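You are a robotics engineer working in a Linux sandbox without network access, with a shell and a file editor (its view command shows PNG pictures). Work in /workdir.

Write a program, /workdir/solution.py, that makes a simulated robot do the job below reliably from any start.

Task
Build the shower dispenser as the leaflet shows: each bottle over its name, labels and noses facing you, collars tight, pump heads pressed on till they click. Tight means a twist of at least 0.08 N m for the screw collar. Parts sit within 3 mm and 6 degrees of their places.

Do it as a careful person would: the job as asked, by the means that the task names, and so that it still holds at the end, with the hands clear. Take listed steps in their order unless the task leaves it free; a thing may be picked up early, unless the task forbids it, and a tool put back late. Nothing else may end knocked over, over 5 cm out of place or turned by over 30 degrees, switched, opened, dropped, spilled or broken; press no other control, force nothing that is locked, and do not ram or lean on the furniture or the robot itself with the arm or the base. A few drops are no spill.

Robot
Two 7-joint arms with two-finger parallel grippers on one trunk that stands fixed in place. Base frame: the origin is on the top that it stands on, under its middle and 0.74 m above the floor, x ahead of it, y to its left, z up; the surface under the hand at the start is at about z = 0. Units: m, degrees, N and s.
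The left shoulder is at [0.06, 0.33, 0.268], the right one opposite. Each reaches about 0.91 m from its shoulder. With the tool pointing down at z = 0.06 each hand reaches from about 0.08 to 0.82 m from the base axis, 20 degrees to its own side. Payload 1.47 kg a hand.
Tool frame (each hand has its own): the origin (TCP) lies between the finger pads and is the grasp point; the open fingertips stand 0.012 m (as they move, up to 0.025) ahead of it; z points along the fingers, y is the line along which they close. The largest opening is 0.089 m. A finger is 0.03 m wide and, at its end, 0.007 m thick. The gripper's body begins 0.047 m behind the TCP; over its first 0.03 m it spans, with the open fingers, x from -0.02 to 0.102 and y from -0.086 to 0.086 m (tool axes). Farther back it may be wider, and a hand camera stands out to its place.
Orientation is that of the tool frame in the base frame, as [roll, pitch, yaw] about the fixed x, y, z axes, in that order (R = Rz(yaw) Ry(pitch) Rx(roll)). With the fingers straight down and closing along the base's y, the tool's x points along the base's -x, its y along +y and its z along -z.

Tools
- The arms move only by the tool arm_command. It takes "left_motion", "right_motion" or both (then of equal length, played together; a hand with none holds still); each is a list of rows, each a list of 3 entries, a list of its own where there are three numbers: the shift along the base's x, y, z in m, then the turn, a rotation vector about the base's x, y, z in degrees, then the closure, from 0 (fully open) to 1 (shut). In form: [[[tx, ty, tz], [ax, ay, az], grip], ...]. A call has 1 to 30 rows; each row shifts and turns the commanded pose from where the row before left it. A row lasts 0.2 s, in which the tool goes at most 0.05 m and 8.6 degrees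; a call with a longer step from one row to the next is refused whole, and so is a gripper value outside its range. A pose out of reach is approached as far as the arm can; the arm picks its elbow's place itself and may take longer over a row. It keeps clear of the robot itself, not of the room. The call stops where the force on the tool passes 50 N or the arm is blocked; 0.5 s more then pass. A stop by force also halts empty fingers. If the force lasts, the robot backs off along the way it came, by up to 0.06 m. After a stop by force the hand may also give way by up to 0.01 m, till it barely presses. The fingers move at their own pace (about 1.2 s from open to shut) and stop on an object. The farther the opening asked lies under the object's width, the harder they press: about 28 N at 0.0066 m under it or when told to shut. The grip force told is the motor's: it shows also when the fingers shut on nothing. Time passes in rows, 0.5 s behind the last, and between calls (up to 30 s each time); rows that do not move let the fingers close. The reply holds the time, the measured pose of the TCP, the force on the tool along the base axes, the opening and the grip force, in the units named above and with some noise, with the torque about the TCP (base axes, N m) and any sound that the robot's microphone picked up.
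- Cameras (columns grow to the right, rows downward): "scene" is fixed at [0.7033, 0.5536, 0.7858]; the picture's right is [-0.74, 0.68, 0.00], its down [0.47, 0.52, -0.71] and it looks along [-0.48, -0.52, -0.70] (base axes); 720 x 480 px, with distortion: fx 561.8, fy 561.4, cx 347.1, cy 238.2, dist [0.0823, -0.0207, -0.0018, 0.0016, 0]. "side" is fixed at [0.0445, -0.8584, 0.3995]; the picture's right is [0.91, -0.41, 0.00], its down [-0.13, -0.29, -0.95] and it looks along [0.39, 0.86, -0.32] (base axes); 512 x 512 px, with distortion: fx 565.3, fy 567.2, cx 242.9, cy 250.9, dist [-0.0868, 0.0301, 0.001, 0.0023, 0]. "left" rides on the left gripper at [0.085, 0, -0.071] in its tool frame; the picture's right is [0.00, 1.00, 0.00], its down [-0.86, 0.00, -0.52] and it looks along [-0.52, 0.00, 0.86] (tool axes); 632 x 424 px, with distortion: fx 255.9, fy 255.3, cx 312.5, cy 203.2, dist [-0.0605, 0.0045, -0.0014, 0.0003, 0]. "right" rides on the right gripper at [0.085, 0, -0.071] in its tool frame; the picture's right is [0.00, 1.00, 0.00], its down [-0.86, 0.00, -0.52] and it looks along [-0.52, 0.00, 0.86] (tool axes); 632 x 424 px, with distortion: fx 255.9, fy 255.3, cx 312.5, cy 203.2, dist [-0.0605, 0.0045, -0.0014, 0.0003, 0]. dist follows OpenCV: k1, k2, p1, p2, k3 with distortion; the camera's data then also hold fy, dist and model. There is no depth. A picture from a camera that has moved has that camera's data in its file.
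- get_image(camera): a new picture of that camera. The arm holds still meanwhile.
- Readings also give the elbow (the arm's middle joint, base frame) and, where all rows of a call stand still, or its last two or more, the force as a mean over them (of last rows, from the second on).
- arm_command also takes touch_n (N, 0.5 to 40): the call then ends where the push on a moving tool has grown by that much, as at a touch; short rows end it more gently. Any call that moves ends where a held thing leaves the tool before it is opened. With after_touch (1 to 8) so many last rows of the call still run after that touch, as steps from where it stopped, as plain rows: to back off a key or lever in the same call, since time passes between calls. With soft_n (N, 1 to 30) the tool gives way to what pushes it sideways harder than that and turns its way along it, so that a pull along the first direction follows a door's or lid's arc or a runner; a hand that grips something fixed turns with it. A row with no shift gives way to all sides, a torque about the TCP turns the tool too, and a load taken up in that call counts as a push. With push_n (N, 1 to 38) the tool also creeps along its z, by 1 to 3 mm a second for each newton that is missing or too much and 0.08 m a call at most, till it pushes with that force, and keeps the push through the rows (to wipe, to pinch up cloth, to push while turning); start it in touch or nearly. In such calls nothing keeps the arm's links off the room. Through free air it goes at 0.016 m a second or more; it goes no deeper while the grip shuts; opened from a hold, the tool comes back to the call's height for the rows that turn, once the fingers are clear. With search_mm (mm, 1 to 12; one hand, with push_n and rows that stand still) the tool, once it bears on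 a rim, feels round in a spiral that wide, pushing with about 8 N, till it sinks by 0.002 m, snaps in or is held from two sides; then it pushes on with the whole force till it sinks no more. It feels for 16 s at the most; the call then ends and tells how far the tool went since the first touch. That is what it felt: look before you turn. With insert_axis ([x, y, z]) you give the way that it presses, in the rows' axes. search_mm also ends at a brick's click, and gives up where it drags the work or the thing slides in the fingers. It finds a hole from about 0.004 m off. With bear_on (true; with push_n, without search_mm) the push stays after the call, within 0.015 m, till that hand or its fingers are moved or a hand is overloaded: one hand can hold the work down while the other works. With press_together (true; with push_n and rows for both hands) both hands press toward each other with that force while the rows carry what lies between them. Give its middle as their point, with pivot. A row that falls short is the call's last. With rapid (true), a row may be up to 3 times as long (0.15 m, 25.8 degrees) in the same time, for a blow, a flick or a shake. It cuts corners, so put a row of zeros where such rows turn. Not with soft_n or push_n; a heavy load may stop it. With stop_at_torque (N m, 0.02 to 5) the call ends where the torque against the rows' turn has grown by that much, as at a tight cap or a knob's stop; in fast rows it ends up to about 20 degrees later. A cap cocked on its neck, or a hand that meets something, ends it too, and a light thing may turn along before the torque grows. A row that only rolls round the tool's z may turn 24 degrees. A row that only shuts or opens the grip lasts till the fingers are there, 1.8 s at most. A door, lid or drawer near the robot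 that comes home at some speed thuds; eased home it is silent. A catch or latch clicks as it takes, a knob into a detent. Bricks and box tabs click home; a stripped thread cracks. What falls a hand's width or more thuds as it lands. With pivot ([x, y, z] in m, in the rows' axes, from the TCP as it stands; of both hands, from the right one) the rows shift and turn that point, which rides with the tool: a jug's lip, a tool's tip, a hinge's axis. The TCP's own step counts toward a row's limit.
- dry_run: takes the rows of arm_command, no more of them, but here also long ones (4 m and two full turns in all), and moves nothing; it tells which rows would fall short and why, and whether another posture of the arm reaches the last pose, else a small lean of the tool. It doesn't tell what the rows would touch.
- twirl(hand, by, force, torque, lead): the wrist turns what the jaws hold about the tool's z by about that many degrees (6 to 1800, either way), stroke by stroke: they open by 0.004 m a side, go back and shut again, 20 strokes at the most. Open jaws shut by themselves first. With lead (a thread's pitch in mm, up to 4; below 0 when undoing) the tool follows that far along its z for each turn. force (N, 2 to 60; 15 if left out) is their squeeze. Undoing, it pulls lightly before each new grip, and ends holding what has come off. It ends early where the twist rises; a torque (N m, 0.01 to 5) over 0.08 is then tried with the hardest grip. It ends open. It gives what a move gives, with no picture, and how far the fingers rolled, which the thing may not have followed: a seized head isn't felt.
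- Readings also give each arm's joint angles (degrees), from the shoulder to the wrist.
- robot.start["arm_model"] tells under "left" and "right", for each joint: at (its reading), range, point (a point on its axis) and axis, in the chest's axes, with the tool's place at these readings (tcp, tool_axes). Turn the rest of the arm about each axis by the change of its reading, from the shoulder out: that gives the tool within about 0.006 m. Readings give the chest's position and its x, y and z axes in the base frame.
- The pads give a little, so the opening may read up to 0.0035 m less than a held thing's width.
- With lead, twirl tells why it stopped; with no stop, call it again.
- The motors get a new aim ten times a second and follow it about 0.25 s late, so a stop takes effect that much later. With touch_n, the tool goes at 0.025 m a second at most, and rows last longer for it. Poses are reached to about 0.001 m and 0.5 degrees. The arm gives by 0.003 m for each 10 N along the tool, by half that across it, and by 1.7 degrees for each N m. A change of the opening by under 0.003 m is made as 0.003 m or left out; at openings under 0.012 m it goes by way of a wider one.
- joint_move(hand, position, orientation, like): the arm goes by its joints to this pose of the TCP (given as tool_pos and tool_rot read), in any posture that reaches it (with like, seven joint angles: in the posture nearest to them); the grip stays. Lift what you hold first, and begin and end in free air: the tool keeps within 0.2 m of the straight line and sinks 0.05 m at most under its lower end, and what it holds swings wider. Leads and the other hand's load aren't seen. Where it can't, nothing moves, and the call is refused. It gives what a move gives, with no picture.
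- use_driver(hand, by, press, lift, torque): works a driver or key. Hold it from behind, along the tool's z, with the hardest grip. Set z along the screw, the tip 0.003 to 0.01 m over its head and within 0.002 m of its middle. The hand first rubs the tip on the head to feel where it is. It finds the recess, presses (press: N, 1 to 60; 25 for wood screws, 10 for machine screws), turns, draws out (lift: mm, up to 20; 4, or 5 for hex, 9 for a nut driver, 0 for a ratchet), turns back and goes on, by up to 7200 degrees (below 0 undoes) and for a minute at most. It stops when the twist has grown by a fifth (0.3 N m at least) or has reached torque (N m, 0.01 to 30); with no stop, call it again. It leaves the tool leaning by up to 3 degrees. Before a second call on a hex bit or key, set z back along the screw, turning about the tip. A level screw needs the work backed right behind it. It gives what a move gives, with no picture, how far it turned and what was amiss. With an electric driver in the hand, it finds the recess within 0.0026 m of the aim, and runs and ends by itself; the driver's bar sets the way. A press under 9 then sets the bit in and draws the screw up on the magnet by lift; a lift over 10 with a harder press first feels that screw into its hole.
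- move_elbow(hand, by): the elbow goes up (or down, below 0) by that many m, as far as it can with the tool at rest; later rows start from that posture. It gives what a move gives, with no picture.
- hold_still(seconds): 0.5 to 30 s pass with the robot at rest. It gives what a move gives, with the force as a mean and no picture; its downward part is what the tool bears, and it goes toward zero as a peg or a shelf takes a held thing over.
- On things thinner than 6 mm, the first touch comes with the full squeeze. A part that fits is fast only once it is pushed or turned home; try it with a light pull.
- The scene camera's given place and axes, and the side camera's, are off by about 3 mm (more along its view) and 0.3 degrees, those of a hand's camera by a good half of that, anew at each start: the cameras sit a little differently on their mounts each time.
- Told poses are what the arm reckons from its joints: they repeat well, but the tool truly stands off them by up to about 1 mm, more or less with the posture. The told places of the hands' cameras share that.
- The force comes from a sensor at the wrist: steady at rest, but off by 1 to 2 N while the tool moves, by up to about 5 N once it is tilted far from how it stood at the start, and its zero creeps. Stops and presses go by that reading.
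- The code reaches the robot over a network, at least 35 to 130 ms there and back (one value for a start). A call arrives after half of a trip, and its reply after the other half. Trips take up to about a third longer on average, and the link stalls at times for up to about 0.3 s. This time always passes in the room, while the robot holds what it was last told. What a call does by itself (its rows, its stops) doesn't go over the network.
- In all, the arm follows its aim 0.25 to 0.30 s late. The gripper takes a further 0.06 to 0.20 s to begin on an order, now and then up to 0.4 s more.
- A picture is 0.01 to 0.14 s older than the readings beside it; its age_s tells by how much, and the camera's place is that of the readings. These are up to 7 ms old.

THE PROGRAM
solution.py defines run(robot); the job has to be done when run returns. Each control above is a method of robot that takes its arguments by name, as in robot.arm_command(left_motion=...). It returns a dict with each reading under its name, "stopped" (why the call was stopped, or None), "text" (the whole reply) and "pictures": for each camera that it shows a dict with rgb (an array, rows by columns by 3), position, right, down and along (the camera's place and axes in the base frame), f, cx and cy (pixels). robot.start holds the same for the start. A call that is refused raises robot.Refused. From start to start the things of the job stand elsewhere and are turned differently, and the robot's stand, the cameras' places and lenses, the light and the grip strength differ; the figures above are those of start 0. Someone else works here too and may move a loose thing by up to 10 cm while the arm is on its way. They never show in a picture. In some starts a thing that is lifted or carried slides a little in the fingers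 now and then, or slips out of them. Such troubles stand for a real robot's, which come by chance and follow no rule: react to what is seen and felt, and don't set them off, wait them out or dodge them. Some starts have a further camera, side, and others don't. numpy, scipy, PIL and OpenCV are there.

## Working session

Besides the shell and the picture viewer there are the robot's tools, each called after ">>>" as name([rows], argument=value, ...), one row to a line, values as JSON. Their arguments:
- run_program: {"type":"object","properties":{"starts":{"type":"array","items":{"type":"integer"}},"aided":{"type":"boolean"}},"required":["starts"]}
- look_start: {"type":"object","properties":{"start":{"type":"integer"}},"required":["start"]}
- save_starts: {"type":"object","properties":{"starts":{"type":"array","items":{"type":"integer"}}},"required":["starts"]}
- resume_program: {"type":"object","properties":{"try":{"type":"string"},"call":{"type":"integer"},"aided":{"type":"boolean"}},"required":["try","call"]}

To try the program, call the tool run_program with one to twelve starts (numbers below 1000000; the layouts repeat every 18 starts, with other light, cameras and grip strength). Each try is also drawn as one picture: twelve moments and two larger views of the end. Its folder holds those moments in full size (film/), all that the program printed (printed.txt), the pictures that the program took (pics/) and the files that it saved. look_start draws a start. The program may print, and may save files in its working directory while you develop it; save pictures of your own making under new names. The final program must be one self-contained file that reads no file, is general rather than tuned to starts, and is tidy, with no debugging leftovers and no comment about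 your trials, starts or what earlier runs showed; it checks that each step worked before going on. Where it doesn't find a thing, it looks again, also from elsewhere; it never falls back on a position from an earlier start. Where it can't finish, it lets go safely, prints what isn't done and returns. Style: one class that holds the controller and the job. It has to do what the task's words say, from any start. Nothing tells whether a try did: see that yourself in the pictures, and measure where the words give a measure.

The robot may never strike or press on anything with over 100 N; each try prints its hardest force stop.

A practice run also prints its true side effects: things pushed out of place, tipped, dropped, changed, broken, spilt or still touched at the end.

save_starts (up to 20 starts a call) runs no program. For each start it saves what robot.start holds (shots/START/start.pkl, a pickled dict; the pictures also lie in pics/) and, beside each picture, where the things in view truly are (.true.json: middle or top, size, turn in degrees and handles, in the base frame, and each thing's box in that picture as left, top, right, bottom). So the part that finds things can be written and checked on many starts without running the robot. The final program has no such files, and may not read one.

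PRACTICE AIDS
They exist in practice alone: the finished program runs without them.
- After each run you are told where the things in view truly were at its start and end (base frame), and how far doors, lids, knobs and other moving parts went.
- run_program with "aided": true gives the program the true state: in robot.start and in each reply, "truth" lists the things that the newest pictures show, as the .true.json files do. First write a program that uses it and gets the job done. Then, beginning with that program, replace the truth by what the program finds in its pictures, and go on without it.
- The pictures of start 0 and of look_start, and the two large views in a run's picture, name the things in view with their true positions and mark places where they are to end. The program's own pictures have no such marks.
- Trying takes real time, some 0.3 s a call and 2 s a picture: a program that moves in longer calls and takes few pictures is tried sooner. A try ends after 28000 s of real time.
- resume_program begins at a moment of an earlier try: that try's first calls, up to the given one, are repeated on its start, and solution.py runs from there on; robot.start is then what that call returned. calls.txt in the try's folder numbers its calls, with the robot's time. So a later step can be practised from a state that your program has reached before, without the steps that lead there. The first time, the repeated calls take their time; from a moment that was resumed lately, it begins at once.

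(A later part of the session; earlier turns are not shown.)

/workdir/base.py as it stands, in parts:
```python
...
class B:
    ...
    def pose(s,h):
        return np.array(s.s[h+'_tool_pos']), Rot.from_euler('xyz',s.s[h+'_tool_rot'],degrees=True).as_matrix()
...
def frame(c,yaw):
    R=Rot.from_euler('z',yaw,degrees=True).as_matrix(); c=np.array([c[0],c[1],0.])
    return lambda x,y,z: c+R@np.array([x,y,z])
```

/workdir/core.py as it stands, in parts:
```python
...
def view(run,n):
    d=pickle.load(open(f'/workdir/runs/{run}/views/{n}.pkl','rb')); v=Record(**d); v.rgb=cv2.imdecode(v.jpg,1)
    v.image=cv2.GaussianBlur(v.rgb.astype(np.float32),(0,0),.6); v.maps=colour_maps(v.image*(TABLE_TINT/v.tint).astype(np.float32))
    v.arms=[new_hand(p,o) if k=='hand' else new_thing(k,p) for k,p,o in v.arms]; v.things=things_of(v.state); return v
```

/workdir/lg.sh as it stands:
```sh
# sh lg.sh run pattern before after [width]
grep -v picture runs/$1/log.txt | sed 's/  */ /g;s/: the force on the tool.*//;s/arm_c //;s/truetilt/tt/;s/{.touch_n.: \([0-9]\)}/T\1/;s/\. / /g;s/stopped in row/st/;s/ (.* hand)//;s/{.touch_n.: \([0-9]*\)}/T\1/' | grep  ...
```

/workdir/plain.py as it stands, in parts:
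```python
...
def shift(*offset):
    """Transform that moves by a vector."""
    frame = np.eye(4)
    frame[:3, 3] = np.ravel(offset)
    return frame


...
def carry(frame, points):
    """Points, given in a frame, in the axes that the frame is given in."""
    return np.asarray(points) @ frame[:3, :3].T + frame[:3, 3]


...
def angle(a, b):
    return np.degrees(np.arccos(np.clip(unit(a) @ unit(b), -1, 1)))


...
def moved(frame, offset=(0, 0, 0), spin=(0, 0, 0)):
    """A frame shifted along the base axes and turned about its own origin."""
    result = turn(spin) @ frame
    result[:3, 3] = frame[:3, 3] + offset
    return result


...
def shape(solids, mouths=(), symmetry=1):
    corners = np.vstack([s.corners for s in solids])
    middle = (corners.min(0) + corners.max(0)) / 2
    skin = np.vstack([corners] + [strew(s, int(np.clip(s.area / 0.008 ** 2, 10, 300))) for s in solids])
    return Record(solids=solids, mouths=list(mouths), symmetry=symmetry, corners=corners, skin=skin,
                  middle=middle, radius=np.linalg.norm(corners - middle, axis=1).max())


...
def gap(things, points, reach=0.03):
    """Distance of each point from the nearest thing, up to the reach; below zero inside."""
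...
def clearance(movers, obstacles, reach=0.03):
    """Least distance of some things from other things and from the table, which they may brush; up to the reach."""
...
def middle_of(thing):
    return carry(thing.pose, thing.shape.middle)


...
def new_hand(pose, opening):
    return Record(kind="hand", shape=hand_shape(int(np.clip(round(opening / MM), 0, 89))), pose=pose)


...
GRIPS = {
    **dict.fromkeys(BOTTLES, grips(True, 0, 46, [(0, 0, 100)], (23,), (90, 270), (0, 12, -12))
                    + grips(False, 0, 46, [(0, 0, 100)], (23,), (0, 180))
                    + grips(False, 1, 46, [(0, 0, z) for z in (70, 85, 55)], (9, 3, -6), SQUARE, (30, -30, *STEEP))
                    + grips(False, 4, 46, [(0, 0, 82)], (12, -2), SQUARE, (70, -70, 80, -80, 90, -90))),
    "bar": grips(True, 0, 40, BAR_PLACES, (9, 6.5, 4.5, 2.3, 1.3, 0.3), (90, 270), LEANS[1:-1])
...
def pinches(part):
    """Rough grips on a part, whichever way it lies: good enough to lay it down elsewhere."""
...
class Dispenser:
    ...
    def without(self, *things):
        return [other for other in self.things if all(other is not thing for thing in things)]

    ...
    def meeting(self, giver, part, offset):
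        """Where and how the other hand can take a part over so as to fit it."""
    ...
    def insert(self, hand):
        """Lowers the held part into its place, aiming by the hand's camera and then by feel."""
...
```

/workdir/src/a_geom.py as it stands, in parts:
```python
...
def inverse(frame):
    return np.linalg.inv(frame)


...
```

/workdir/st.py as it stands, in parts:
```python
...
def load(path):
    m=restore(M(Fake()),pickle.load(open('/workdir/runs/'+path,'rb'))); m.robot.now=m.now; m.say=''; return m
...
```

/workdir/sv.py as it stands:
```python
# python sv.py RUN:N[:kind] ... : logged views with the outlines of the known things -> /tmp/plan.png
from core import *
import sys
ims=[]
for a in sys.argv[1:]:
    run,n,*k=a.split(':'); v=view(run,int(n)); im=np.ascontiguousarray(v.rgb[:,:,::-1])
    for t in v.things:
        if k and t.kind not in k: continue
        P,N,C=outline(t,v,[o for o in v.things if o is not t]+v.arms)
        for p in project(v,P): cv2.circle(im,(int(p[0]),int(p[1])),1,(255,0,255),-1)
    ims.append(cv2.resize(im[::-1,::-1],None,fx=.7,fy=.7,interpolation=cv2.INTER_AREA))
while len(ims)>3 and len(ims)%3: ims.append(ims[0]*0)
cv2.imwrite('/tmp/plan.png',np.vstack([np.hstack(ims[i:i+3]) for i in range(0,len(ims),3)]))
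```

```bash
cd /workdir && cat core.py | head -50; cat > /tmp/q7.py <<'EOF'
import sys; sys.path.insert(0,'/workdir')
from st import *
from scipy.optimize import minimize
for name in ('slide_holder','make_room'):
  m=load(f'019_start51/state_{name}.pkl')
  part=min([t for t in m.things if t.kind=='head'],key=lambda t:np.linalg.norm(middle_of(t)[:2]-(.363,-.125))); others=m.without(part)
  print(name,middle_of(m.holder)*1e3, part.pose[:3,3]*1e3)
  rows=[]
  for g in GRIPS['head']+pinches(part):
    tool=part.pose@g.frame
    if angle(tool[:3,2],-Z)>70: continue
    shut=new_hand(tool,g.width+.002); skin=carry(tool,shut.shape.skin)
    own=min(gap([part],skin).min(),gap([shut],carry(part.pose,part.shape.skin)).min())
    if own<0: continue
    c=clearance([new_hand(tool,g.width+.006)],others)
    rows.append((round(c*1e3,1),round(skin[:,2].min()*1e3,1),g.rest is not None,round(g.width*1e3),str(tool[:3,2]*10),str(tool[:3,0]*10)))
  for r in sorted(rows,reverse=True)[:8]: print(*r)
EOF
timeout 250 python /tmp/q7.py
```

```text
exec(open('/workdir/plain.py').read())
import pickle
np.set_printoptions(linewidth=200,precision=1,suppress=True)
KIND={'slate holder':'holder','square green bottle':'green','square cream bottle':'cream','square brown bottle':'brown','locking bar':'bar','dip-tube pump':'pump','screw collar':'collar','pump head':'head','dispenser leaflet':'leaflet','pump board':'pump board','bottle board':'bottle board'}
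def mkview(v):
    p=v['pic']; cam=shift(p['position']); cam[:3,:3]=Rotation.from_matrix(np.array([p['right'],p['down'],p['along']]).T).as_matrix()
    tool=shift(v['pose'][0]); tool[:3,:3]=v['pose'][1]
    return Record(maps={},rgb=p['rgb'],image=cv2.GaussianBlur(p['rgb'].astype(np.float32),(0,0),.6),told=cam,camera=cam,inward=inverse(cam),focal=np.array([p['f'],p['fy']]),centre=np.array([p['cx'],p['cy']]),dist=np.array(p['dist'],float),hand=v.get('hand'),tool=tool,tag=v.get('tag'),
       arms=[new_hand(tool,v['open'])])
def truthings(T):
    out=[]
    for t in T:
        if t['name'] not in KIND: continue
        k=KIND[t['name']]; s=SHAPES[k]
        o=new_thing(k,shift(t['centre'])@turn(Z,t['yaw'])@shift(-s.middle)); vars(o).update(tilt=t['tilt'],centre=np.array(t['centre']),yaw=t['yaw']); out.append(o)
    return out
def draw(view,things,others,c,half,size=300,rot=True,col=(255,0,255)):
    uv=project(view,np.array(c)); k=2*half/size
    M=np.array([[k,0,uv[0]-half],[0,k,uv[1]-half]])
    im=cv2.warpAffine(np.ascontiguousarray(view.rgb[:,:,::-1]),M,(size,size),flags=cv2.INTER_CUBIC|cv2.WARP_INVERSE_MAP)
    for t in things:
        P,N,C=outline(t,view,[o for o in others if o is not t]+view.arms)
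        for p in (project(view,P)-uv+half)/k: cv2.circle(im,(int(p[0]*16),int(p[1]*16)),14,col,-1,cv2.LINE_AA,4)
    return im[::-1,::-1].copy() if rot else im
def fitted(n):
    D=pickle.load(open(f'/workdir/runs/009_start{n}/data.pkl','rb')); T=truthings(D['truth']); F=pickle.load(open(f'/workdir/v/fit{n}.pkl','rb'))
    for t,p,q in zip(T,F['poses'],F['q']): t.pose=p; t.q=q
    return T,F
def labelled(n):
    import ds
    D=ds.data(n); V=[mkview(v) for v in D['views']]; T,F=fitted(n)
    for v in V: v.camera=v.told@F['trims'][v.hand]; v.inward=inverse(v.camera)
    for h in HANDS:
        tint=np.median([t for t in (table_tint(v) for v in V[:10] if v.hand==h) if t is not None],axis=0)
        for v in V:
            if v.hand==h: v.image*=np.array([1.13,1.03,0.84])/tint
    return V,T
def things_of(st):
    T=[Record(**t,shape=SHAPES[t['kind']]) for t in st['things']]; return T
def view(run,n):
    d=pickle.load(open(f'/workdir/runs/{run}/views/{n}.pkl','rb')); v=Record(**d); v.rgb=cv2.imdecode(v.jpg,1)
    v.image=cv2.GaussianBlur(v.rgb.astype(np.float32),(0,0),.6); v.maps=colour_maps(v.image*(TABLE_TINT/v.tint).astype(np.float32))
    v.arms=[new_hand(p,o) if k=='hand' else new_thing(k,p) for k,p,o in v.arms]; v.things=things_of(v.state); return v
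slide_holder [241.8  46.3  67.5] [ 378.7 -126.8   -1. ]
1.8 11.1 False 24 [-1.7  0.3 -9.8] [-9.7  1.4  1.7]
1.8 8.1 False 24 [-1.7  0.3 -9.8] [-9.7  1.4  1.7]
1.7 0.6 True 25 [-1.9 -3.1 -9.3] [-9.4 -2.2  2.6]
0.0 10.0 False 24 [-3.4  0.5 -9.4] [-9.3  1.4  3.4]
-0.6 -1.3 True 28 [-0.6 -4.7 -8.8] [-9.9  1.2 -0. ]
-0.7 7.7 False 24 [-3.4  0.5 -9.4] [-9.3  1.4  3.4]
-0.8 7.2 False 24 [-3.4  0.5 -9.4] [-9.3  1.4  3.4]
-1.1 0.6 True 25 [-2.8 -2.3 -9.3] [-9.6  1.2  2.6]
make_room [313.9  46.5  67.5] [ 378.7 -126.8   -1. ]
1.8 11.1 False 24 [-1.7  0.3 -9.8] [-9.7  1.4  1.7]
1.8 8.1 False 24 [-1.7  0.3 -9.8] [-9.7  1.4  1.7]
1.7 0.6 True 25 [-1.9 -3.1 -9.3] [-9.4 -2.2  2.6]
0.0 10.0 False 24 [-3.4  0.5 -9.4] [-9.3  1.4  3.4]
-0.7 7.7 False 24 [-3.4  0.5 -9.4] [-9.3  1.4  3.4]
-0.8 7.2 False 24 [-3.4  0.5 -9.4] [-9.3  1.4  3.4]
-1.1 0.6 True 25 [-2.8 -2.3 -9.3] [-9.6  1.2  2.6]
-1.1 -2.2 True 25 [-1.9 -3.1 -9.3] [-9.4 -2.2  2.6]
```

```bash
cd /workdir && sh lg.sh 019_start78 "didn't get hold" 24 0 190 1; echo; grep "check_load\|!!\|hand_over" runs/019_start78/log.txt | awk '$1>655' | cut -c1-190 | head -32
```

```text
 633 1471 < way_to_grip cpu0 way(right fin=False open=0.040 cost=6.4 dir=[ 9.1 -2.4 -3.4])
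 633 1471 > take head [ 261.2 -537 7.5] y-97.5 t76.7 q0.75 way(right fin=False open=0.040 cost=6.4 dir=[ 9.1 -2.4 -3.4])
 634 1474  r p [ 255.4 -545.6 91.8] F [ 1.6 0.4 -1.9] o 40.0 
 635 1480  joint r p [ 279.4 -548.9 102.3] F [ 1.7 0.2 -1.9] o 40.0 
 636 1480 < measure d [-0 0.1 -0 ] [ 0 -0 -0.2] q0.68 head [ 261.2 -536.8 7.5] y-97.7 t76.7 q0.75 ERR [ 1.2 0.2 -0.5] dy1.3 tt 76
 637 1481  r p [ 279.4 -548.1 92.9] F [ 1.7 0.4 -2.1] o 40.0 
 638 1488  r T5 p [ 282.9 -539.3 35.6] F [ 1.7 0.2 -1.8] o 40.0 
 639 1488  r T5 p [ 282.7 -538.2 33.1] F [ 1.4 0.2 -2.1] o 40.0 
 640 1490  r T5 p [ 282.1 -540.4 33.2] F [ 1.3 0.3 -2.1] o 40.0 
 641 1491  r p [ 282.3 -540.3 33.4] F [ 1.6 0.8 -1.3] o 16.8 
 642 1492  r p [ 282.2 -541.3 45.2] F [ 1.3 0.4 -2.2] o 16.8 
 642 1492 > hand_over right
 643 1492 < check_load q0.51 d [-0.2 0.1 -1.3] [-0.2 4.6 -0 ] head [ 260.9 -538 19.5] y-85.1 t81.4 q0.75 ERR [ 0.9 -0 -0.5] dy0.9 tt 80
 644 1495  r p [ 281.7 -540.7 165.6] F [ 1.3 0.4 -1.9] o 16.8 
 645 1500  joint r p [319.2 -19.3 350.9] F [ 1.5 0.4 -2.5] o 16.8 
 646 1501  r p [318.9 -19 310.7] F [ 1.7 0.5 -2.3] o 16.8 
 647 1502  l p [189.7 560.1 360.2] F [-0.7 0.3 0 ] o 40.0 
 648 1506  joint l p [260.3 74.9 369.5] F [-1 -0.4 -0.2] o 40.0 
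 649 1507  l p [276.2 57.4 353 ] F [-1.2 -0.2 -0.2] o 40.0 
 651 1507 < check_load q0.43 d [ 0.5 -0 -0 ] [-0.4 -0.4 -1.1] head [335.6 9.6 315 ] y74.0 t56.4 q0.75 ERR [-0.4 -0.4 -0 ] dy-1.0 tt 56
 652 1508  l p [276.3 55.1 351.7] F [-0.7 -0.5 -0.1] o 40.0 
 653 1515  l T5 p [306.4 21.8 321.4] F [-1.4 0.2 0.3] o 40.5 st 30
 654 1516  l p [306.4 21.8 321.5] F [-1.4 0.1 0.1] o 40.0 
 655 1518  l p [269.9 62.5 358.6] F [-0.8 -0.4 0 ] o 40.0 
 655 1518 !! hand_over the left hand didn't get hold of a head

 680  1555  > hand_over right
 681  1555   < check_load q0.55 d [-0.1  0.1 -0.1] [ 0.  -0.   0.9] head [ 194.1 -537.8  335.4] y164.9 t73.9 q0.75 ERR [ 1.1 -1.8  0.4] dy-3.1 truetilt 73
 687  1567   < check_load q0.69 d [-0.2 -0.2  0. ] [-1.1  0.1 -2.2] head [342.5  10.8 310.2] y99.9 t40.5 q0.75 ERR [-0.5  0.8  0.2] dy-1.1 truetilt 40
 691  1578   !! hand_over the left hand didn't get hold of a head
 716  1616  > hand_over right
 717  1616   < check_load q0.53 d [-0.1  0.2 -0. ] [-0.1  0.1  2.2] head [ 194.2 -537.6  334.8] y167.7 t74.0 q0.75 ERR [ 0.2 -0.6 -0.2] dy-2.3 truetilt 74
 723  1628   < check_load q0.54 d [ 0.3 -0.1  0.1] [-0.6  0.4 -1. ] head [345.5  10.2 302.7] y119.7 t39.1 q0.75 ERR [-0.5 -0.8 -0.3] dy-0.3 truetilt 39
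 727  1640   !! hand_over the left hand didn't get hold of a head
 752  1675  > hand_over right
 753  1675   < check_load q0.55 d [-0.1  0.1  0. ] [-0.1  0.2  0.6] head [ 194.5 -538.1  335.2] y169.7 t74.7 q0.75 ERR [ 0.5 -1.1  0.2] dy-2.3 truetilt 74
 759  1687   < check_load q0.62 d [ 0.4 -0.  -0.3] [-0.5  0.1 -0.4] head [345.   10.4 294.3] y129.5 t53.8 q0.75 ERR [-0.  -0.6 -0.7] dy-0.5 truetilt 53
 763  1698   !! hand_over the left hand didn't get hold of a head
 788  1739  > hand_over right
 789  1739   < check_load q0.55 d [-0.2  0.  -0.1] [-0.1  0.1  0.9] head [ 193.8 -538.3  334.1] y170.6 t74.9 q0.75 ERR [ 0.8 -1.3  0.1] dy-2.4 truetilt 74
 795  1752   < check_load q0.72 d [ 0.2 -0.3  0. ] [-1.  -0.2 -2.1] head [339.9  11.  288. ] y131.4 t73.8 q0.75 ERR [-0.1 -1.   0. ] dy0.4 truetilt 74
 799  1763   !! hand_over the left hand didn't get hold of a head
 824  1801  > hand_over right
 825  1801   < check_load q0.57 d [-0.2  0.2 -0.1] [-0.1  0.3  1.2] head [ 194.3 -538.   335.4] y172.6 t74.7 q0.75 ERR [ 0.3 -1.   0.4] dy-0.4 truetilt 74
 831  1813   < check_load q0.37 d [-0.1  0.1  0.1] [-0.7  0.6 -1.4] head [405.3  11.2 344.5] y73.9 t60.0 q0.75 ERR [ 0.3  0.2 -0.5] dy-1.1 truetilt 59
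 835  1825   !! hand_over the left hand didn't get hold of a head
 859  1864  > hand_over right
 860  1864   < check_load q0.60 d [0.1 0.1 0.3] [-0.1  0.3  1.4] head [ 193.4 -537.9  334.2] y175.5 t75.5 q0.75 ERR [ 0.4 -1.9  0.2] dy0.5 truetilt 74
 866  1876   < check_load q0.65 d [ 0.1 -0.3  0.2] [-0.4 -0.3 -0.7] head [415.6  10.9 333. ] y121.0 t38.5 q0.75 ERR [-0.4 -0.1 -1. ] dy0.0 truetilt 38
 878  1902   < check_load q0.91 d [0.3 0.  0. ] [-0.1  0.6 -0.2] head [ 384.8 -110.1  222.2] y-90.3 t0.8 q0.75 ERR [ 0.8 -0.1 -0.8] dy-0.3 truetilt 1
 881  1906   < check_load q0.88 d [-0.1  0.4 -0.2] [-0.2  0.3  0. ] head [ 385.1 -109.8  207. ] y-90.1 t0.2 q0.75 ERR [ 0.1  0.2 -1. ] dy-0.1 truetilt 1
 904  1934    < check_load q0.89 d [-0.1 -0.1 -0.2] [0.  0.2 0.4] head [ 385.1 -110.4  183. ] y-90.5 t0.4 q0.75 ERR [ 0.1 -0.4 -1. ] dy-0.5 truetilt 1
```

```bash
cd /workdir && grep -h "^ 653 \|^ 689 \|^ 725 \|^ 761 \|^ 797 \|^ 833 \|^ 868 \|^ 869 " runs/019_start78/log.txt | cut -c1-330; grep -n "^653" -A0 runs/019_start78/calls.txt | cut -c1-400; python sv.py 019_start78:650:head 019_start78:651:head
```

```text
 653  1515   . arm_c l {'touch_n': 5} p [306.4  21.8 321.4] F [-1.4  0.2  0.3] o 40.5 stopped in row 30 (left hand): the force on the tool changed by as much as was asked (hand 
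 689  1576   . arm_c l {'touch_n': 5} p [321.6  23.2 330. ] F [-0.9  0.4  0.3] o 40.0 stopped in row 30 (left hand): the force on the tool changed by as much as was asked (hand 
 725  1637   . arm_c l {'touch_n': 5} p [337.5  22.2 331.7] F [-0.6  1.6  0.1] o 39.5 stopped in row 30 (left hand): the force on the tool changed by as much as was asked (hand 
 761  1696   . arm_c l {'touch_n': 5} p [350.3  23.9 322.2] F [-0.4  1.5  0.2] o 39.5 stopped in row 30 (left hand): the force on the tool changed by as much as was asked (hand 
 797  1760   . arm_c l {'touch_n': 5} p [359.1  24.  310.9] F [-0.1  1.  -0.2] o 39.5 stopped in row 30 (left hand): the force on the tool changed by as much as was asked (hand 
 833  1822   . arm_c l {'touch_n': 5} p [377.2  23.3 348.5] F [-1.7 -0.3 -0.2] o 40.5 stopped in row 30 (left hand): the force on the tool changed by as much as was asked (hand 
 868  1885   . arm_c l {'touch_n': 5} p [407.1  23.1 360. ] F [-0.7  2.9  2.8] o 39.5  
 869  1886   . arm_c l {'touch_n': 5} p [407.1  22.4 359.3] F [-1.2  3.3  4.1] o 39.5  
653:653 1515.0 s arm_command
```

View /tmp/plan.png

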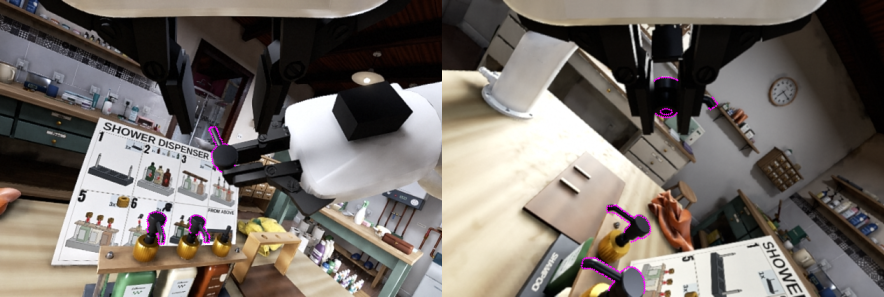

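```bash
cd /workdir && cat > /tmp/q8.py <<'EOF'
import sys; sys.path.insert(0,'/workdir')
from st import *
m=load('019_start78/state_fail655.pkl')
l=m.loads['right']; part=l.thing; m.barred=[]
w=m.meeting('right',part,l.offset); g=w.grip
print('taker frame',g.frame[:3,3]*1e3,g.frame[:3,2]*10,g.frame[:3,1]*10,'giver',inverse(l.offset)[:3,3]*1e3,inverse(l.offset)[:3,2]*10,inverse(l.offset)[:3,1]*10)
for og in (.04,.026,.017):
  for ot in (.04,.024):
    a,b=new_hand(inverse(l.offset),og),new_hand(g.frame,ot)
    print(og,ot,gap([a],carry(b.pose,b.shape.skin)).min()*1e3,gap([b],carry(a.pose,a.shape.skin)).min()*1e3,gap([part],carry(b.pose,b.shape.skin)).min()*1e3,gap([b],part.shape.skin).min()*1e3)
EOF
timeout 250 python /tmp/q8.py; sed -n 85,144p src/a_geom.py
```

```text
taker frame [ 0.   0.  33.9] [ -0.  -0. -10.] [ 9.4 -3.4  0. ] giver [-23.3   6.5   1.7] [ 9.3 -2.6 -2.8] [2.7 9.6 0.1]
0.04 0.04 2.694855916126282 3.149986845784221 30.0 7.951478447722796
0.04 0.024 3.287169727435091 3.149986845784221 30.0 -0.04852155227720416
0.026 0.04 -4.193046496279525 -0.094394500486112 30.0 7.951478447722796
0.026 0.024 -3.6007326849707195 -3.5498376444946524 30.0 -0.04852155227720416
0.017 0.04 -6.951907618018016 -1.7970361338738652 30.0 7.951478447722796
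0.017 0.024 -5.709755969592854 -3.9709448385396655 30.0 -0.04852155227720416
    """Tool axes with the fingers down, the camera looking toward the yaw, tipped forward by the pitch."""
    return turn(Z, yaw) @ turn(Y, 180 - pitch)


def along(origin, direction):
    """A frame at a point with its z axis in a direction."""
    return shift(origin) @ turn(unit(np.cross(Z, direction) + 1e-9 * X), angle(Z, direction))


def ring(z, a, b=None, corner=0.0, x=0.0, y=0.0):
    """Level circle of radius a, or rectangle of half sides a and b, from millimetres."""
    if b is None:
        b = corner = a
    step = 15 if a == corner else 30
    cos, sin = (f(np.radians(np.arange(step / 2, 360, step))) for f in (np.cos, np.sin))
    across, along = [np.sign(w) * (half - corner) + 1.005 * corner * w for w, half in ((cos, a), (sin, b))]
    return np.unique(np.c_[across + x, along + y, np.full(len(cos), z)], axis=0) * MM


def hoop(y, z, radius, tilt):
    """Circle about a point in the plane x = 0, tipped about x by some degrees."""
    return carry(shift(0, y * MM, z * MM) @ turn(X, tilt), ring(0, radius))


def solid(colour, *rings):
    """Convex hull of some rings."""
    corners = np.vstack(rings)
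    hull = ConvexHull(corners)
    middle = (corners.min(0) + corners.max(0)) / 2
    return Record(colour=colour, corners=corners, middle=middle, faces=corners[hull.simplices], area=hull.area,
                  planes=np.unique(hull.equations.round(7), axis=0),
                  radius=np.linalg.norm(corners - middle, axis=1).max())


def strew(piece, count):
    """Points spread over a solid's faces, most of them near its edges."""
    chance = np.random.default_rng(0)
    faces = piece.faces
    area = np.linalg.norm(np.cross(faces[:, 1] - faces[:, 0], faces[:, 2] - faces[:, 0]), axis=1)
    picked = faces[np.searchsorted(np.cumsum(area), (np.arange(count) + 0.5) / count * area.sum())]
    return np.einsum("nk,nkj->nj", chance.dirichlet((0.3, 0.3, 0.3), count), picked)


def prism(colour, z0, z1, *section, **place):
    return solid(colour, ring(z0, *section, **place), ring(z1, *section, **place))


def mouth(rim, facing=Z):
    """Rim of a dark opening, seen from the side that it faces."""
    return Record(colour="hole", corners=rim, middle=rim.mean(0), facing=facing)


def shape(solids, mouths=(), symmetry=1):
    corners = np.vstack([s.corners for s in solids])
    middle = (corners.min(0) + corners.max(0)) / 2
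    skin = np.vstack([corners] + [strew(s, int(np.clip(s.area / 0.008 ** 2, 10, 300))) for s in solids])
    return Record(solids=solids, mouths=list(mouths), symmetry=symmetry, corners=corners, skin=skin,
                  middle=middle, radius=np.linalg.norm(corners - middle, axis=1).max())
```

```bash
cd /workdir && awk '$1>=578 && $1<=592' runs/019_start92/log.txt | cut -c1-170 | grep -v picture; echo; awk '$1>=613 && $1<=621' runs/019_start78/log.txt | cut -c1-170| grep -v picture; echo; awk '$1>=183 && $1<=191' runs/019_start76/log.txt | cut -c1-170| grep -v picture
```

```text
 579  1648   . joint r  p [ 221.9 -242.   250. ] F [ 0.2  0.6 -0.4] o 88.8  
 580  1650   . arm_c r  p [ 221.9 -242.2  128.8] F [0.4 0.7 0.1] o 88.8  
 581  1650  < study cpu2 head [ 191.1 -220.4   18.2] y-72.7 t0.0 q0.53 ERR [ 0.1  0.6 -0.8] dy0.3 truetilt 0 
 581  1650  < way_to_grip cpu0 way(right fin=True open=0.048 cost=1.1 dir=[ 0.6 -1.6 -9.8])
 581  1650  > take head [ 191.1 -220.4   18.2] y-72.7 t0.0 q0.53 way(right fin=True open=0.048 cost=1.1 dir=[ 0.6 -1.6 -9.8])
 582  1654   . arm_c r  p [ 221.9 -242.2  129.1] F [0.3 0.8 0.2] o 47.9  
 583  1656   . joint r  p [ 217.2 -206.6  150.3] F [0.2 0.9 0.1] o 47.9  
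 584  1658   . arm_c r  p [ 218.4 -207.   109.6] F [-0.1  0.6  0.2] o 47.6  
 585  1658   < measure d [ 0.1 -0.2  0. ] [ 0.  -0.   0.1] q0.38 head [ 191.3 -220.6   18.2] y-72.7 t0.0 q0.53 ERR [ 0.3  0.4 -0.8] dy0.3 truetilt 0
 586  1659   . arm_c r  p [ 216.6 -208.7   99.4] F [0.  0.9 0. ] o 47.6  
 587  1666   . arm_c r {'touch_n': 5} p [ 207.7 -214.1   40.1] F [0.6 1.2 0.3] o 47.9  
 588  1671   . arm_c r  p [ 207.6 -214.5   39.6] F [-0.1 -1.1  2.4] o 26.3  
 589  1672   . arm_c r  p [ 207.3 -213.9   51.8] F [0.3 0.4 0. ] o 24.9  
 589  1672  > insert right
 590  1674   . arm_c r  p [ 207.1 -214.   132.1] F [0.1 0.8 0.3] o 24.9  
 591  1676   . joint r  p [364.5  23.5 243.8] F [0.1 0.7 0.2] o 24.9  
 592  1676   < check_load q0.19 d [ 0.1 -0.  -0.4] [ 2.1  0.5 11.5] head [347.4  25.5 222.6] y-101.0 t0.5 q0.53 ERR [ 2.4  0.5 -0.4] dy-4.0 truetilt 9
 592  1676   < measure d [ 0.7  0.1 -0. ] [-0.  0. -0.] q0.30 pump [363.3  22.3 106.4] y-44.4 t0.0 q0.43 ERR [ 0.3  0.3 -0.6] dy0.0 truetilt 0

 613  1442    . arm_c r  p [401.2 -42.  222.7] F [ 0.1 -0.1 16. ] o 0.0  
 614  1443    . arm_c r  p [401.  -42.5 222.7] F [ 0.7  0.7 18.8] o 0.0  
 615  1444    . arm_c r  p [401.1 -42.4 222.6] F [ 0.1  0.4 21.8] o 0.0  
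 616  1446    . arm_c r  p [401.3 -42.2 222.5] F [-0.2  0.3 23.2] o 0.0  
 617  1447    . arm_c r  p [401.3 -42.5 222.5] F [ 0.   0.3 26.1] o 0.0  
 618  1448    . arm_c r  p [401.1 -42.7 222.2] F [ 0.   0.3 28.5] o 0.0  
 619  1449    . arm_c r  p [400.9 -42.7 218.1] F [ 0.9  0.7 24.7] o 0.0  heard: snap
 620  1451    . arm_c r  p [401.2 -42.4 218.9] F [ 1.5  0.3 -0.6] o 0.0  
 620  1451   < bear_down cpu0 True
 621  1453   . arm_c r  p [401.  -42.3 258.3] F [ 1.4  0.4 -2.1] o 0.0  
 621  1453   > aim_nose head [385.2 -42.7 183.6] y-90.6 t0.1 q0.68

 183   438   < check_load q0.37 d [ 0.1 -0.2  0.5] [0.2 0.2 0.3] cream [459.8 244.6 108.1] y60.3 t0.3 q0.46 ERR [-0.2 -0.4  0.1] dy91.3 truetilt 0
 184   440   . arm_c l {'touch_n': 4} p [465.4 254.7 106. ] F [ 0.6 -0.1  0.5] o 45.8  
 185   444   . arm_c l {'touch_n': 4} p [465.6 255.   81.7] F [0.1 0.2 2. ] o 45.8 stopped in row 16 (left hand): the force on the tool changed by as much as was asked; t
 186   446   . arm_c l  p [465.7 255.   81.7] F [0.2 0.2 1.5] o 56.0  
 187   448   . arm_c l  p [500.9 314.6  81.5] F [0.4 0.2 0.7] o 56.0  
 187   448  > study cream [459.5 245.1  67.5] y59.8 t0.1 q0.46
 188   452   . arm_c l  p [501.  315.3 330.1] F [0.6 0.2 0.9] o 56.0  
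 189   454   . arm_c l  p [501.  315.2 329.8] F [0.8 0.1 0.6] o 88.9  
 190   456   . joint l  p [412.9 245.3 179.5] F [0.  0.2 0.5] o 88.9  
```

```bash
cd /workdir && sh lg.sh 019_start56 "didn't get hold" 10 0 170 1; sh lg.sh 019_start56 "no free way" 12 0 170 1; grep -h -A14 OFFSET runs/019_start91/log.txt | grep "OFFSET\|touch\|search\|measure d" | cut -c1-170 | head -20; grep -h "twirl [rl] " runs/019_start9[12]/log.txt | grep roll | cut -c1-50,120-330
```

```text
 503 1253 > take collar [ 262.4 -357.4 19.7] y163.0 t0.0 q0.40 way(right fin=True open=0.048 cost=3.7 dir=[-0 -5 -8.7])
 504 1259  r p [ 240.2 -396.8 143.2] F [-0.4 0.4 0.8] o 47.7 
 505 1264  joint r p [ 249.3 -401.2 103 ] F [-1 0.5 1 ] o 47.7 
 506 1264 < measure d [0.1 1.3 0 ] [-0 0 0.] q0.45 collar [ 262.4 -356.1 19.7] y163.0 t0.0 q0.40 ERR [-0.6 -0.1 0.7] dy0.0 tt 0
 507 1265  r p [ 249.9 -394.6 93.7] F [-0.9 0.6 1.1] o 47.7 
 508 1272  r T5 p [ 259.5 -368.6 42.7] F [-1 0.3 1.2] o 47.7 
 509 1273  r T5 p [ 258.7 -365.6 41.3] F [-1 0.7 0.9] o 47.7 
 510 1274  r p [ 259.1 -365.8 41.4] F [-1 0.6 1 ] o 0.0 
 511 1276  r p [ 259.1 -365.8 41.4] F [-1.1 0.4 1.1] o 47.7 
 512 1278  r p [ 247.7 -400.3 102.4] F [-0.9 0.4 0.9] o 47.7 
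 512 1278 !! take the right hand didn't get hold of a collar
 546 1355  joint r p [ 189.9 -560.5 360.3] F [0 0.2 0.7] o 89.0 
 547 1357  l p [190.4 560.3 360 ] F [ 0.5 0.4 -0.2] o 55.7 
 548 1357 REFUSED joint_move it found no way there; nothing moved
 549 1360  joint l p [350.1 149.3 400.1] F [0.2 0.3 0.3] o 55.7 
 550 1360 REFUSED joint_move it found no way there; nothing moved
 551 1363  joint l p [189.9 559.8 359.4] F [0.4 0.6 0.2] o 55.7 
 552 1363 REFUSED joint_move it found no way there; nothing moved
 553 1363 REFUSED joint_move it found no way there; nothing moved
 554 1366  joint l p [350.3 149.7 400.2] F [0.5 0.6 0.2] o 55.7 
 555 1366 REFUSED joint_move it found no way there; nothing moved
 556 1369  joint l p [189.6 560.1 360.3] F [0.4 0.3 0.4] o 55.7 
 557 1369 REFUSED joint_move it found no way there; nothing moved
 557 1369 !! take the left arm finds no free way
 315   683   OFFSET [3. 0. 0.]
 317   690   . arm_c r {'touch_n': 5} p [302.8 156.8 173.9] F [-0.1 -1.   3.1] o 31.4  
 318   692   . arm_c r {'touch_n': 5} p [302.9 157.1 173.8] F [-1.3 -2.2  7.3] o 31.4  
 325   700   < measure d [ 0.7  0.3 -3.4] [  0.   -0.1 -45. ] q0.53 collar [307.2 157.2 148.7] y-89.7 t0.1 q0.54 ERR [ 1.2  1.2 -3.3] dy0.0 truetilt 0
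 325   700   < measure d [-0.5  0.5 -0. ] [-0. -0.  0.] q0.42 pump [306.1 157.4 106.4] y75.3 t0.0 q0.49 ERR [ 0.1  0.4 -0.6] dy0.0 truetilt 0
 358   841   OFFSET [0. 3. 0.]
 360   847   . arm_c r {'touch_n': 5} p [318.7  94.7 182.1] F [-0.3 -0.4  0. ] o 31.4 stopped in row 25 (right hand): the force on the tool changed by as much as was aske
 361   849   . arm_c r {'touch_n': 5} p [318.5  94.8 182.1] F [-0.1 -0.5  0. ] o 31.4 stopped in row 3 (right hand): the force on the tool changed by as much as was asked
 367   856   < measure d [2.  1.5 1.1] [ -0.   0. 135.] q0.37 collar [307.9  93.  153.2] y-89.7 t0.0 q0.56 ERR [ 0.9  1.  -1.8] dy0.0 truetilt 12
 367   856   < measure d [0.1 0.4 0. ] [-0.  0.  0.] q0.28 pump [306.   91.9 106.4] y45.3 t0.0 q0.50 ERR [-1.   0.9 -0.6] dy0.0 truetilt 0
 412  1028   OFFSET [-3. -0. -0.]
 414  1035   . arm_c r {'touch_n': 5} p [295.7  25.9 180.8] F [-0.4 -0.9  0.1] o 32.0 stopped in row 25 (right hand): the force on the tool changed by as much as was aske
 415  1036   . arm_c r {'touch_n': 5} p [295.3  26.3 180.7] F [-0.3 -0.9  0.2] o 32.0 stopped in row 3 (right hand): the force on the tool changed by as much as was asked
 421  1044   < measure d [ 0.8  1.1 -1.9] [   0.     0.1 -165. ] q0.41 collar [307.   25.5 150.2] y-89.7 t0.0 q0.60 ERR [ 3.   1.5 -4.8] dy0.0 truetilt 13
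 421  1044   < measure d [-0.1  0.5 -0. ] [-0. -0. -0.] q0.19 pump [306.1  24.9 106.4] y-14.7 t0.0 q0.48 ERR [ 0.1  0.9 -0.6] dy0.0 truetilt 0
 328   783    . twirl r {'by': 1163.9422535013857,0.1 -0.4 -0.2] o 47.2 the twist at the wrist rose to the torque asked for fingers rolled: 1074.0 | strokes: 8
 370   930    . twirl r {'by': 1300.0, 'force': 154] o 47.2  fingers rolled: 1170.0 | strokes: 7
 376   966    . twirl r {'by': 314.7021328580171, .2 -0.8 -0.2] o 47.2 the twist at the wrist rose to the torque asked for fingers rolled: 138.0 | strokes: 3
 424  1118    . twirl r {'by': 1300.0, 'force': 153] o 47.2  fingers rolled: 1180.0 | strokes: 7
 430  1192    . twirl r {'by': 1300.0, 'force': 151] o 47.5  fingers rolled: 900.0 | strokes: 6
 436  1263    . twirl r {'by': 1118.1927008778282,0.1 -0.9 -0.5] o 47.5 the twist at the wrist rose to the torque asked for fingers rolled: 669.0 | strokes: 6
 473  1221    . twirl r {'by': 1300.0, 'force': 15o 47.6  fingers rolled: 1180.0 | strokes: 7
 479  1302    . twirl r {'by': 1108.0714461025989,0.2  0.7 -0.2] o 47.6 the twist at the wrist rose to the torque asked for fingers rolled: 850.0 | strokes: 7
 522  1451    . twirl r {'by': 1300.0, 'force': 152] o 47.9  fingers rolled: 1190.0 | strokes: 7
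 528  1486    . twirl r {'by': 299.6693126894925, 2 0.7 0.2] o 47.9 the twist at the wrist rose to the torque asked for fingers rolled: 133.0 | strokes: 3
 569  1634    . twirl r {'by': 1300.0, 'force': 153] o 47.6 the twist at the wrist rose to the torque asked for fingers rolled: 1089.0 | strokes: 8
```

```bash
cd /workdir && cat > /tmp/q9.py <<'EOF'
import sys; sys.path.insert(0,'/workdir')
from st import *
for n in (581,585,592,595):
    try: v=view('019_start92',n)
    except Exception as e: continue
    print(n,v.tool[:3,0]*10,[(t['name'],t['centre'],t['yaw'],t['tilt']) for t in v.truth if t['name'] in('pump board','pump head')])
v=view('019_start92',585); T=[t for t in v.things if t.kind=='pump board']
print([round(clearance([new_hand(v.tool@shift(0,0,d),.048)],T)*1e3,1) for d in np.arange(0,.075,.01)])
g=v.tool@shift(0,0,.07)
print([round(clearance([new_hand(moved(g,d*Z),.025)],T)*1e3,1) for d in np.arange(0,.1,.005)])
for n in (183,191):
    v=view('019_start76',n); print(n,[(t['name'],t['centre']) for t in v.truth if 'towel' in t['name']])
EOF
python /tmp/q9.py; python sv.py "019_start92:585:head" "019_start92:592:head"
```

```text
581 [ 5.  -8.6 -0.9] [('pump head', [0.191, -0.221, 0.019], -73.0, 0), ('pump head', [0.202, -0.28, 0.019], -90.0, 0), ('pump head', [0.202, -0.335, 0.019], -90.0, 0), ('pump board', [0.27, -0.28, 0.065], -90.0, 0)]
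585 [ 7.8  6.  -1.8] [('pump head', [0.191, -0.221, 0.019], -73.0, 0), ('pump head', [0.202, -0.28, 0.019], -90.0, 0), ('pump head', [0.202, -0.335, 0.019], -90.0, 0), ('pump board', [0.27, -0.28, 0.065], -90.0, 0)]
592 [ 9.2  3.5 -1.7] [('pump head', [0.345, 0.025, 0.223], -97.0, 9), ('pump head', [0.198, -0.275, 0.019], -90.0, 0), ('pump head', [0.198, -0.33, 0.019], -91.0, 0), ('pump board', [0.266, -0.276, 0.065], -91.0, 0)]
595 [ 8.3  5.2 -1.8] [('pump head', [0.345, 0.021, 0.207], -85.0, 9), ('pump head', [0.198, -0.275, 0.019], -90.0, 0), ('pump head', [0.198, -0.33, 0.019], -91.0, 0), ('pump board', [0.266, -0.276, 0.065], -91.0, 0)]
[np.float64(25.7), np.float64(24.0), np.float64(23.0), np.float64(21.0), np.float64(21.0), np.float64(21.1), np.float64(16.4), np.float64(7.3)]
[np.float64(5.6), np.float64(9.4), np.float64(14.3), np.float64(19.2), np.float64(21.6), np.float64(21.6), np.float64(21.6), np.float64(21.6), np.float64(21.6), np.float64(21.6), np.float64(21.6), np.float64(21.6), np.float64(21.6), np.float64(21.6), np.float64(25.3), 30.0, 30.0, 30.0, 30.0, 30.0]
183 [('orange towel', [0.584, 0.363, 0.025])]
191 [('orange towel', [0.603, 0.388, 0.02])]
```

View /tmp/plan.png

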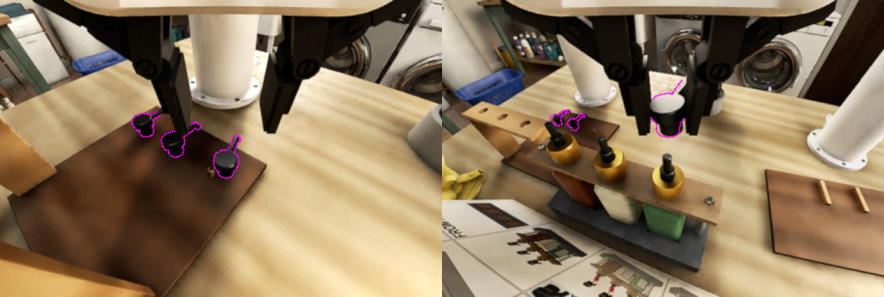

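```bash
cd /workdir && cut -c1-200 src/b_colour.py | grep -v '^    "' | head -40; grep -n "def table_side" -A22 src/*.py | cut -d- -f3- ; grep -n "def table_tint" -A12 src/*.py | cut -d- -f3-; cat om.py; python - <<'EOF'
import json,glob
for n in range(18):
    S={}
    for f in glob.glob(f'/workdir/shots/{n}/pics/*.true.json'):
        d=json.load(open(f)); d=d['things'] if isinstance(d,dict) else d
        for t in d:
            if not any(k in t['name'] for k in ('holder','bottle','bar','pump','collar','leaflet')): S[t['name']]=(t.get('centre'),t.get('size'))
    print(n,S)
EOF
```

```text
COLOURS = {
}


def colour_maps(image):
    total = image.sum(2) + 45
    a, b = 10 * (image[..., 0] - image[..., 1]) / total, 10 * (image[..., 1] - image[..., 2]) / total
    c = np.sqrt(image.mean(2) / 64) - 1.3
    terms = np.stack([np.ones_like(a), a, b, c, a * a, b * b, c * c, a * b, a * c, b * c], -1)
    logits = terms @ np.array(list(COLOURS.values()) + [(0,) * 10], np.float32).T
    odds = np.exp(logits - logits.max(2, keepdims=True))
    odds /= odds.sum(2, keepdims=True)
    maps = {name: odds[..., index] for index, name in enumerate(COLOURS)}
    maps["white"] = maps["cream"] = maps["white"] + maps["cream"]
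    maps["black"] = maps["slate"] = maps["black"] + maps["slate"]
    light = image.mean(2) + 10
    maps["dark"] = np.maximum(maps["black"], np.clip(3 - 3.3 * light / cv2.GaussianBlur(light, (0, 0), 6), 0, 1))
    return {name: (255 * chance).astype(np.uint8) for name, chance in maps.items()}


src/c_search.py:20:def table_side(views, side):
    """How far the table top reaches to one side: where the views agree that its brightness ends."""
    reaches = np.arange(0.42, 0.78, 0.005)
    spots = np.stack(np.meshgrid(np.arange(0, 0.4, 0.01), side * reaches, 0), -1)[:, :, 0]
    falls, counts = np.zeros(len(reaches) - 2), 50
    for view in views:
        pixels = project(view, spots)
        light = np.log(sample(view.image, pixels).mean(2) + 20)
        seen = in_picture(view, pixels) & (carry(view.inward, spots)[..., 2] > 0.1)
        both = seen[:-2] & seen[2:]
        falls += (np.clip(light[:-2] - light[2:], -0.2, 0.2) * both).sum(1)
        counts += both.sum(1)
    return side * reaches[1 + np.argmax(falls / counts)]


def hide(view, things):
    """Notes in a view how far off the known things are, and which colour they show."""
    rows, columns = view.image.shape[:2]
    pixels = np.stack(np.meshgrid(np.arange(1.5, columns, 4), np.arange(1.5, rows, 4)), -1)
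    lens = np.vstack([np.c_[np.diag(view.focal), view.centre], Z])
    flat = cv2.undistortPoints(pixels.reshape(-1, 1, 2), lens, view.dist).reshape(-1, 2)
    rays = np.c_[flat, np.ones(len(flat))]
    depth, colour = np.full(len(rays), np.inf), np.full(len(rays), "", "U8")
src/c_search.py:10:def table_tint(view):
    """The colour of the bare table top in a view, or None where too little of it shows."""
    spots = np.stack(np.meshgrid(np.arange(0.12, 0.5, 0.01), np.arange(-0.5, 0.5, 0.01), 0), -1).reshape(-1, 3)
    pixels = project(view, spots)
    shades = sample(view.image, pixels[None])[0][in_picture(view, pixels)] + 1
    red, blue = shades[:, 0] / shades[:, 1], shades[:, 2] / shades[:, 1]
    shades = shades[(red > 0.98) & (red < 1.32) & (blue > 0.6) & (blue < 0.93) & (abs(shades[:, 1] - 170) < 20)]
    return np.median(shades / shades.mean(1, keepdims=True), axis=0) if len(shades) > 100 else None


def table_side(views, side):
    """How far the table top reaches to one side: where the views agree that its brightness ends."""
    reaches = np.arange(0.42, 0.78, 0.005)
from core import *
import glob
def ortho(run,n=10):
    fs=sorted(int(f.split('/')[-1][:-4]) for f in glob.glob(f'/workdir/runs/{run}/views/*.pkl'))[:n]
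    xs,ys=np.arange(1.0,-0.3,-0.004),np.arange(0.9,-0.9,-0.004)
    P=np.stack(np.meshgrid(xs,ys,[0.],indexing='ij'),-1)[:,:,0]; L=[]
    for k in fs:
        v=view(run,k); px=project(v,P); loc=carry(v.inward,P); ok=in_picture(v,px)&(loc[...,2]>0.3*np.linalg.norm(loc,axis=-1))&(np.linalg.norm(loc[...,:2],axis=-1)<1.6*loc[...,2])
        L.append(np.where(ok[...,None],sample(v.image,px),np.nan))
    im=np.nan_to_num(np.nanmedian(L,0)).astype(np.uint8)[...,::-1].copy()
    for y in np.arange(-.8,.81,.2): c=int((0.9-y)/.004); im[:8,c]=255; cv2.putText(im,'%.1f'%y,(c-12,20),0,.35,(255,255,255))
    for x in np.arange(-.2,.9,.2): r=int((1-x)/.004); im[r,:8]=255; cv2.putText(im,'%.1f'%x,(10,r+4),0,.35,(255,255,255))
    return im
if __name__=='__main__':
    import sys,warnings; warnings.simplefilter('ignore')
    cv2.imwrite('/tmp/plan.png',np.hstack([ortho(r) for r in sys.argv[1:]]))
0 {}
1 {}
2 {'yellow t-shirt': ([0.506, -0.442, 0.031], None)}
3 {'yellow t-shirt': ([0.506, -0.441, 0.031], None)}
4 {}
5 {}
6 {}
7 {}
8 {}
9 {}
10 {}
11 {}
12 {'yellow t-shirt': ([0.606, -0.542, 0.031], None)}
13 {}
14 {}
15 {}
16 {}
17 {}
```

```bash
cd /workdir && python om.py 019_start76 019_start86 019_start51 && python - <<'EOF'
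import pickle,glob
for r in sorted(glob.glob('/workdir/runs/01[789]_*'),key=lambda r:int(r.split('start')[1])%18):
    S={}
    for f in sorted(glob.glob(r+'/views/*.pkl'),key=lambda f:int(f.split('/')[-1][:-4]))[:10]:
        for t in pickle.load(open(f,'rb'))['truth']:
            if not any(k in t['name'] for k in ('holder','bottle','bar','pump','collar','leaflet')): S[t['name']]=t.get('centre')
    k=int(r.split('start')[1])%18
    if k!=globals().get('last'): print(k,S)
    last=k
EOF
```

```text
0 {'orange towel': [0.634, 0.413, 0.025], 'yellow t-shirt': [0.606, -0.442, 0.031]}
1 {'orange towel': [0.534, 0.513, 0.025], 'yellow t-shirt': [0.506, -0.342, 0.031]}
2 {'orange towel': [0.534, 0.413, 0.025], 'yellow t-shirt': [0.506, -0.442, 0.031]}
3 {'orange towel': [0.534, 0.413, 0.025], 'yellow t-shirt': [0.506, -0.442, 0.031]}
4 {'orange towel': [0.584, 0.363, 0.025], 'yellow t-shirt': [0.556, -0.491, 0.031]}
5 {'orange towel': [0.584, 0.463, 0.025], 'yellow t-shirt': [0.556, -0.392, 0.031]}
6 {'orange towel': [0.634, 0.363, 0.025], 'yellow t-shirt': [0.606, -0.492, 0.031]}
7 {'orange towel': [0.534, 0.463, 0.025], 'yellow t-shirt': [0.506, -0.392, 0.031]}
8 {'orange towel': [0.634, 0.363, 0.025], 'yellow t-shirt': [0.606, -0.492, 0.031]}
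9 {'orange towel': [0.634, 0.363, 0.025], 'yellow t-shirt': [0.606, -0.491, 0.031]}
10 {'orange towel': [0.584, 0.313, 0.025], 'yellow t-shirt': [0.556, -0.542, 0.031]}
11 {'orange towel': [0.534, 0.513, 0.025], 'yellow t-shirt': [0.506, -0.342, 0.031]}
12 {'orange towel': [0.634, 0.313, 0.025], 'yellow t-shirt': [0.606, -0.541, 0.031]}
13 {'orange towel': [0.634, 0.513, 0.025], 'yellow t-shirt': [0.606, -0.342, 0.031]}
14 {'orange towel': [0.634, 0.463, 0.025], 'yellow t-shirt': [0.606, -0.392, 0.031]}
15 {'orange towel': [0.534, 0.463, 0.025], 'yellow t-shirt': [0.506, -0.392, 0.031]}
16 {'orange towel': [0.534, 0.513, 0.025], 'yellow t-shirt': [0.506, -0.342, 0.031]}
17 {'orange towel': [0.634, 0.413, 0.025], 'yellow t-shirt': [0.606, -0.442, 0.031]}
```

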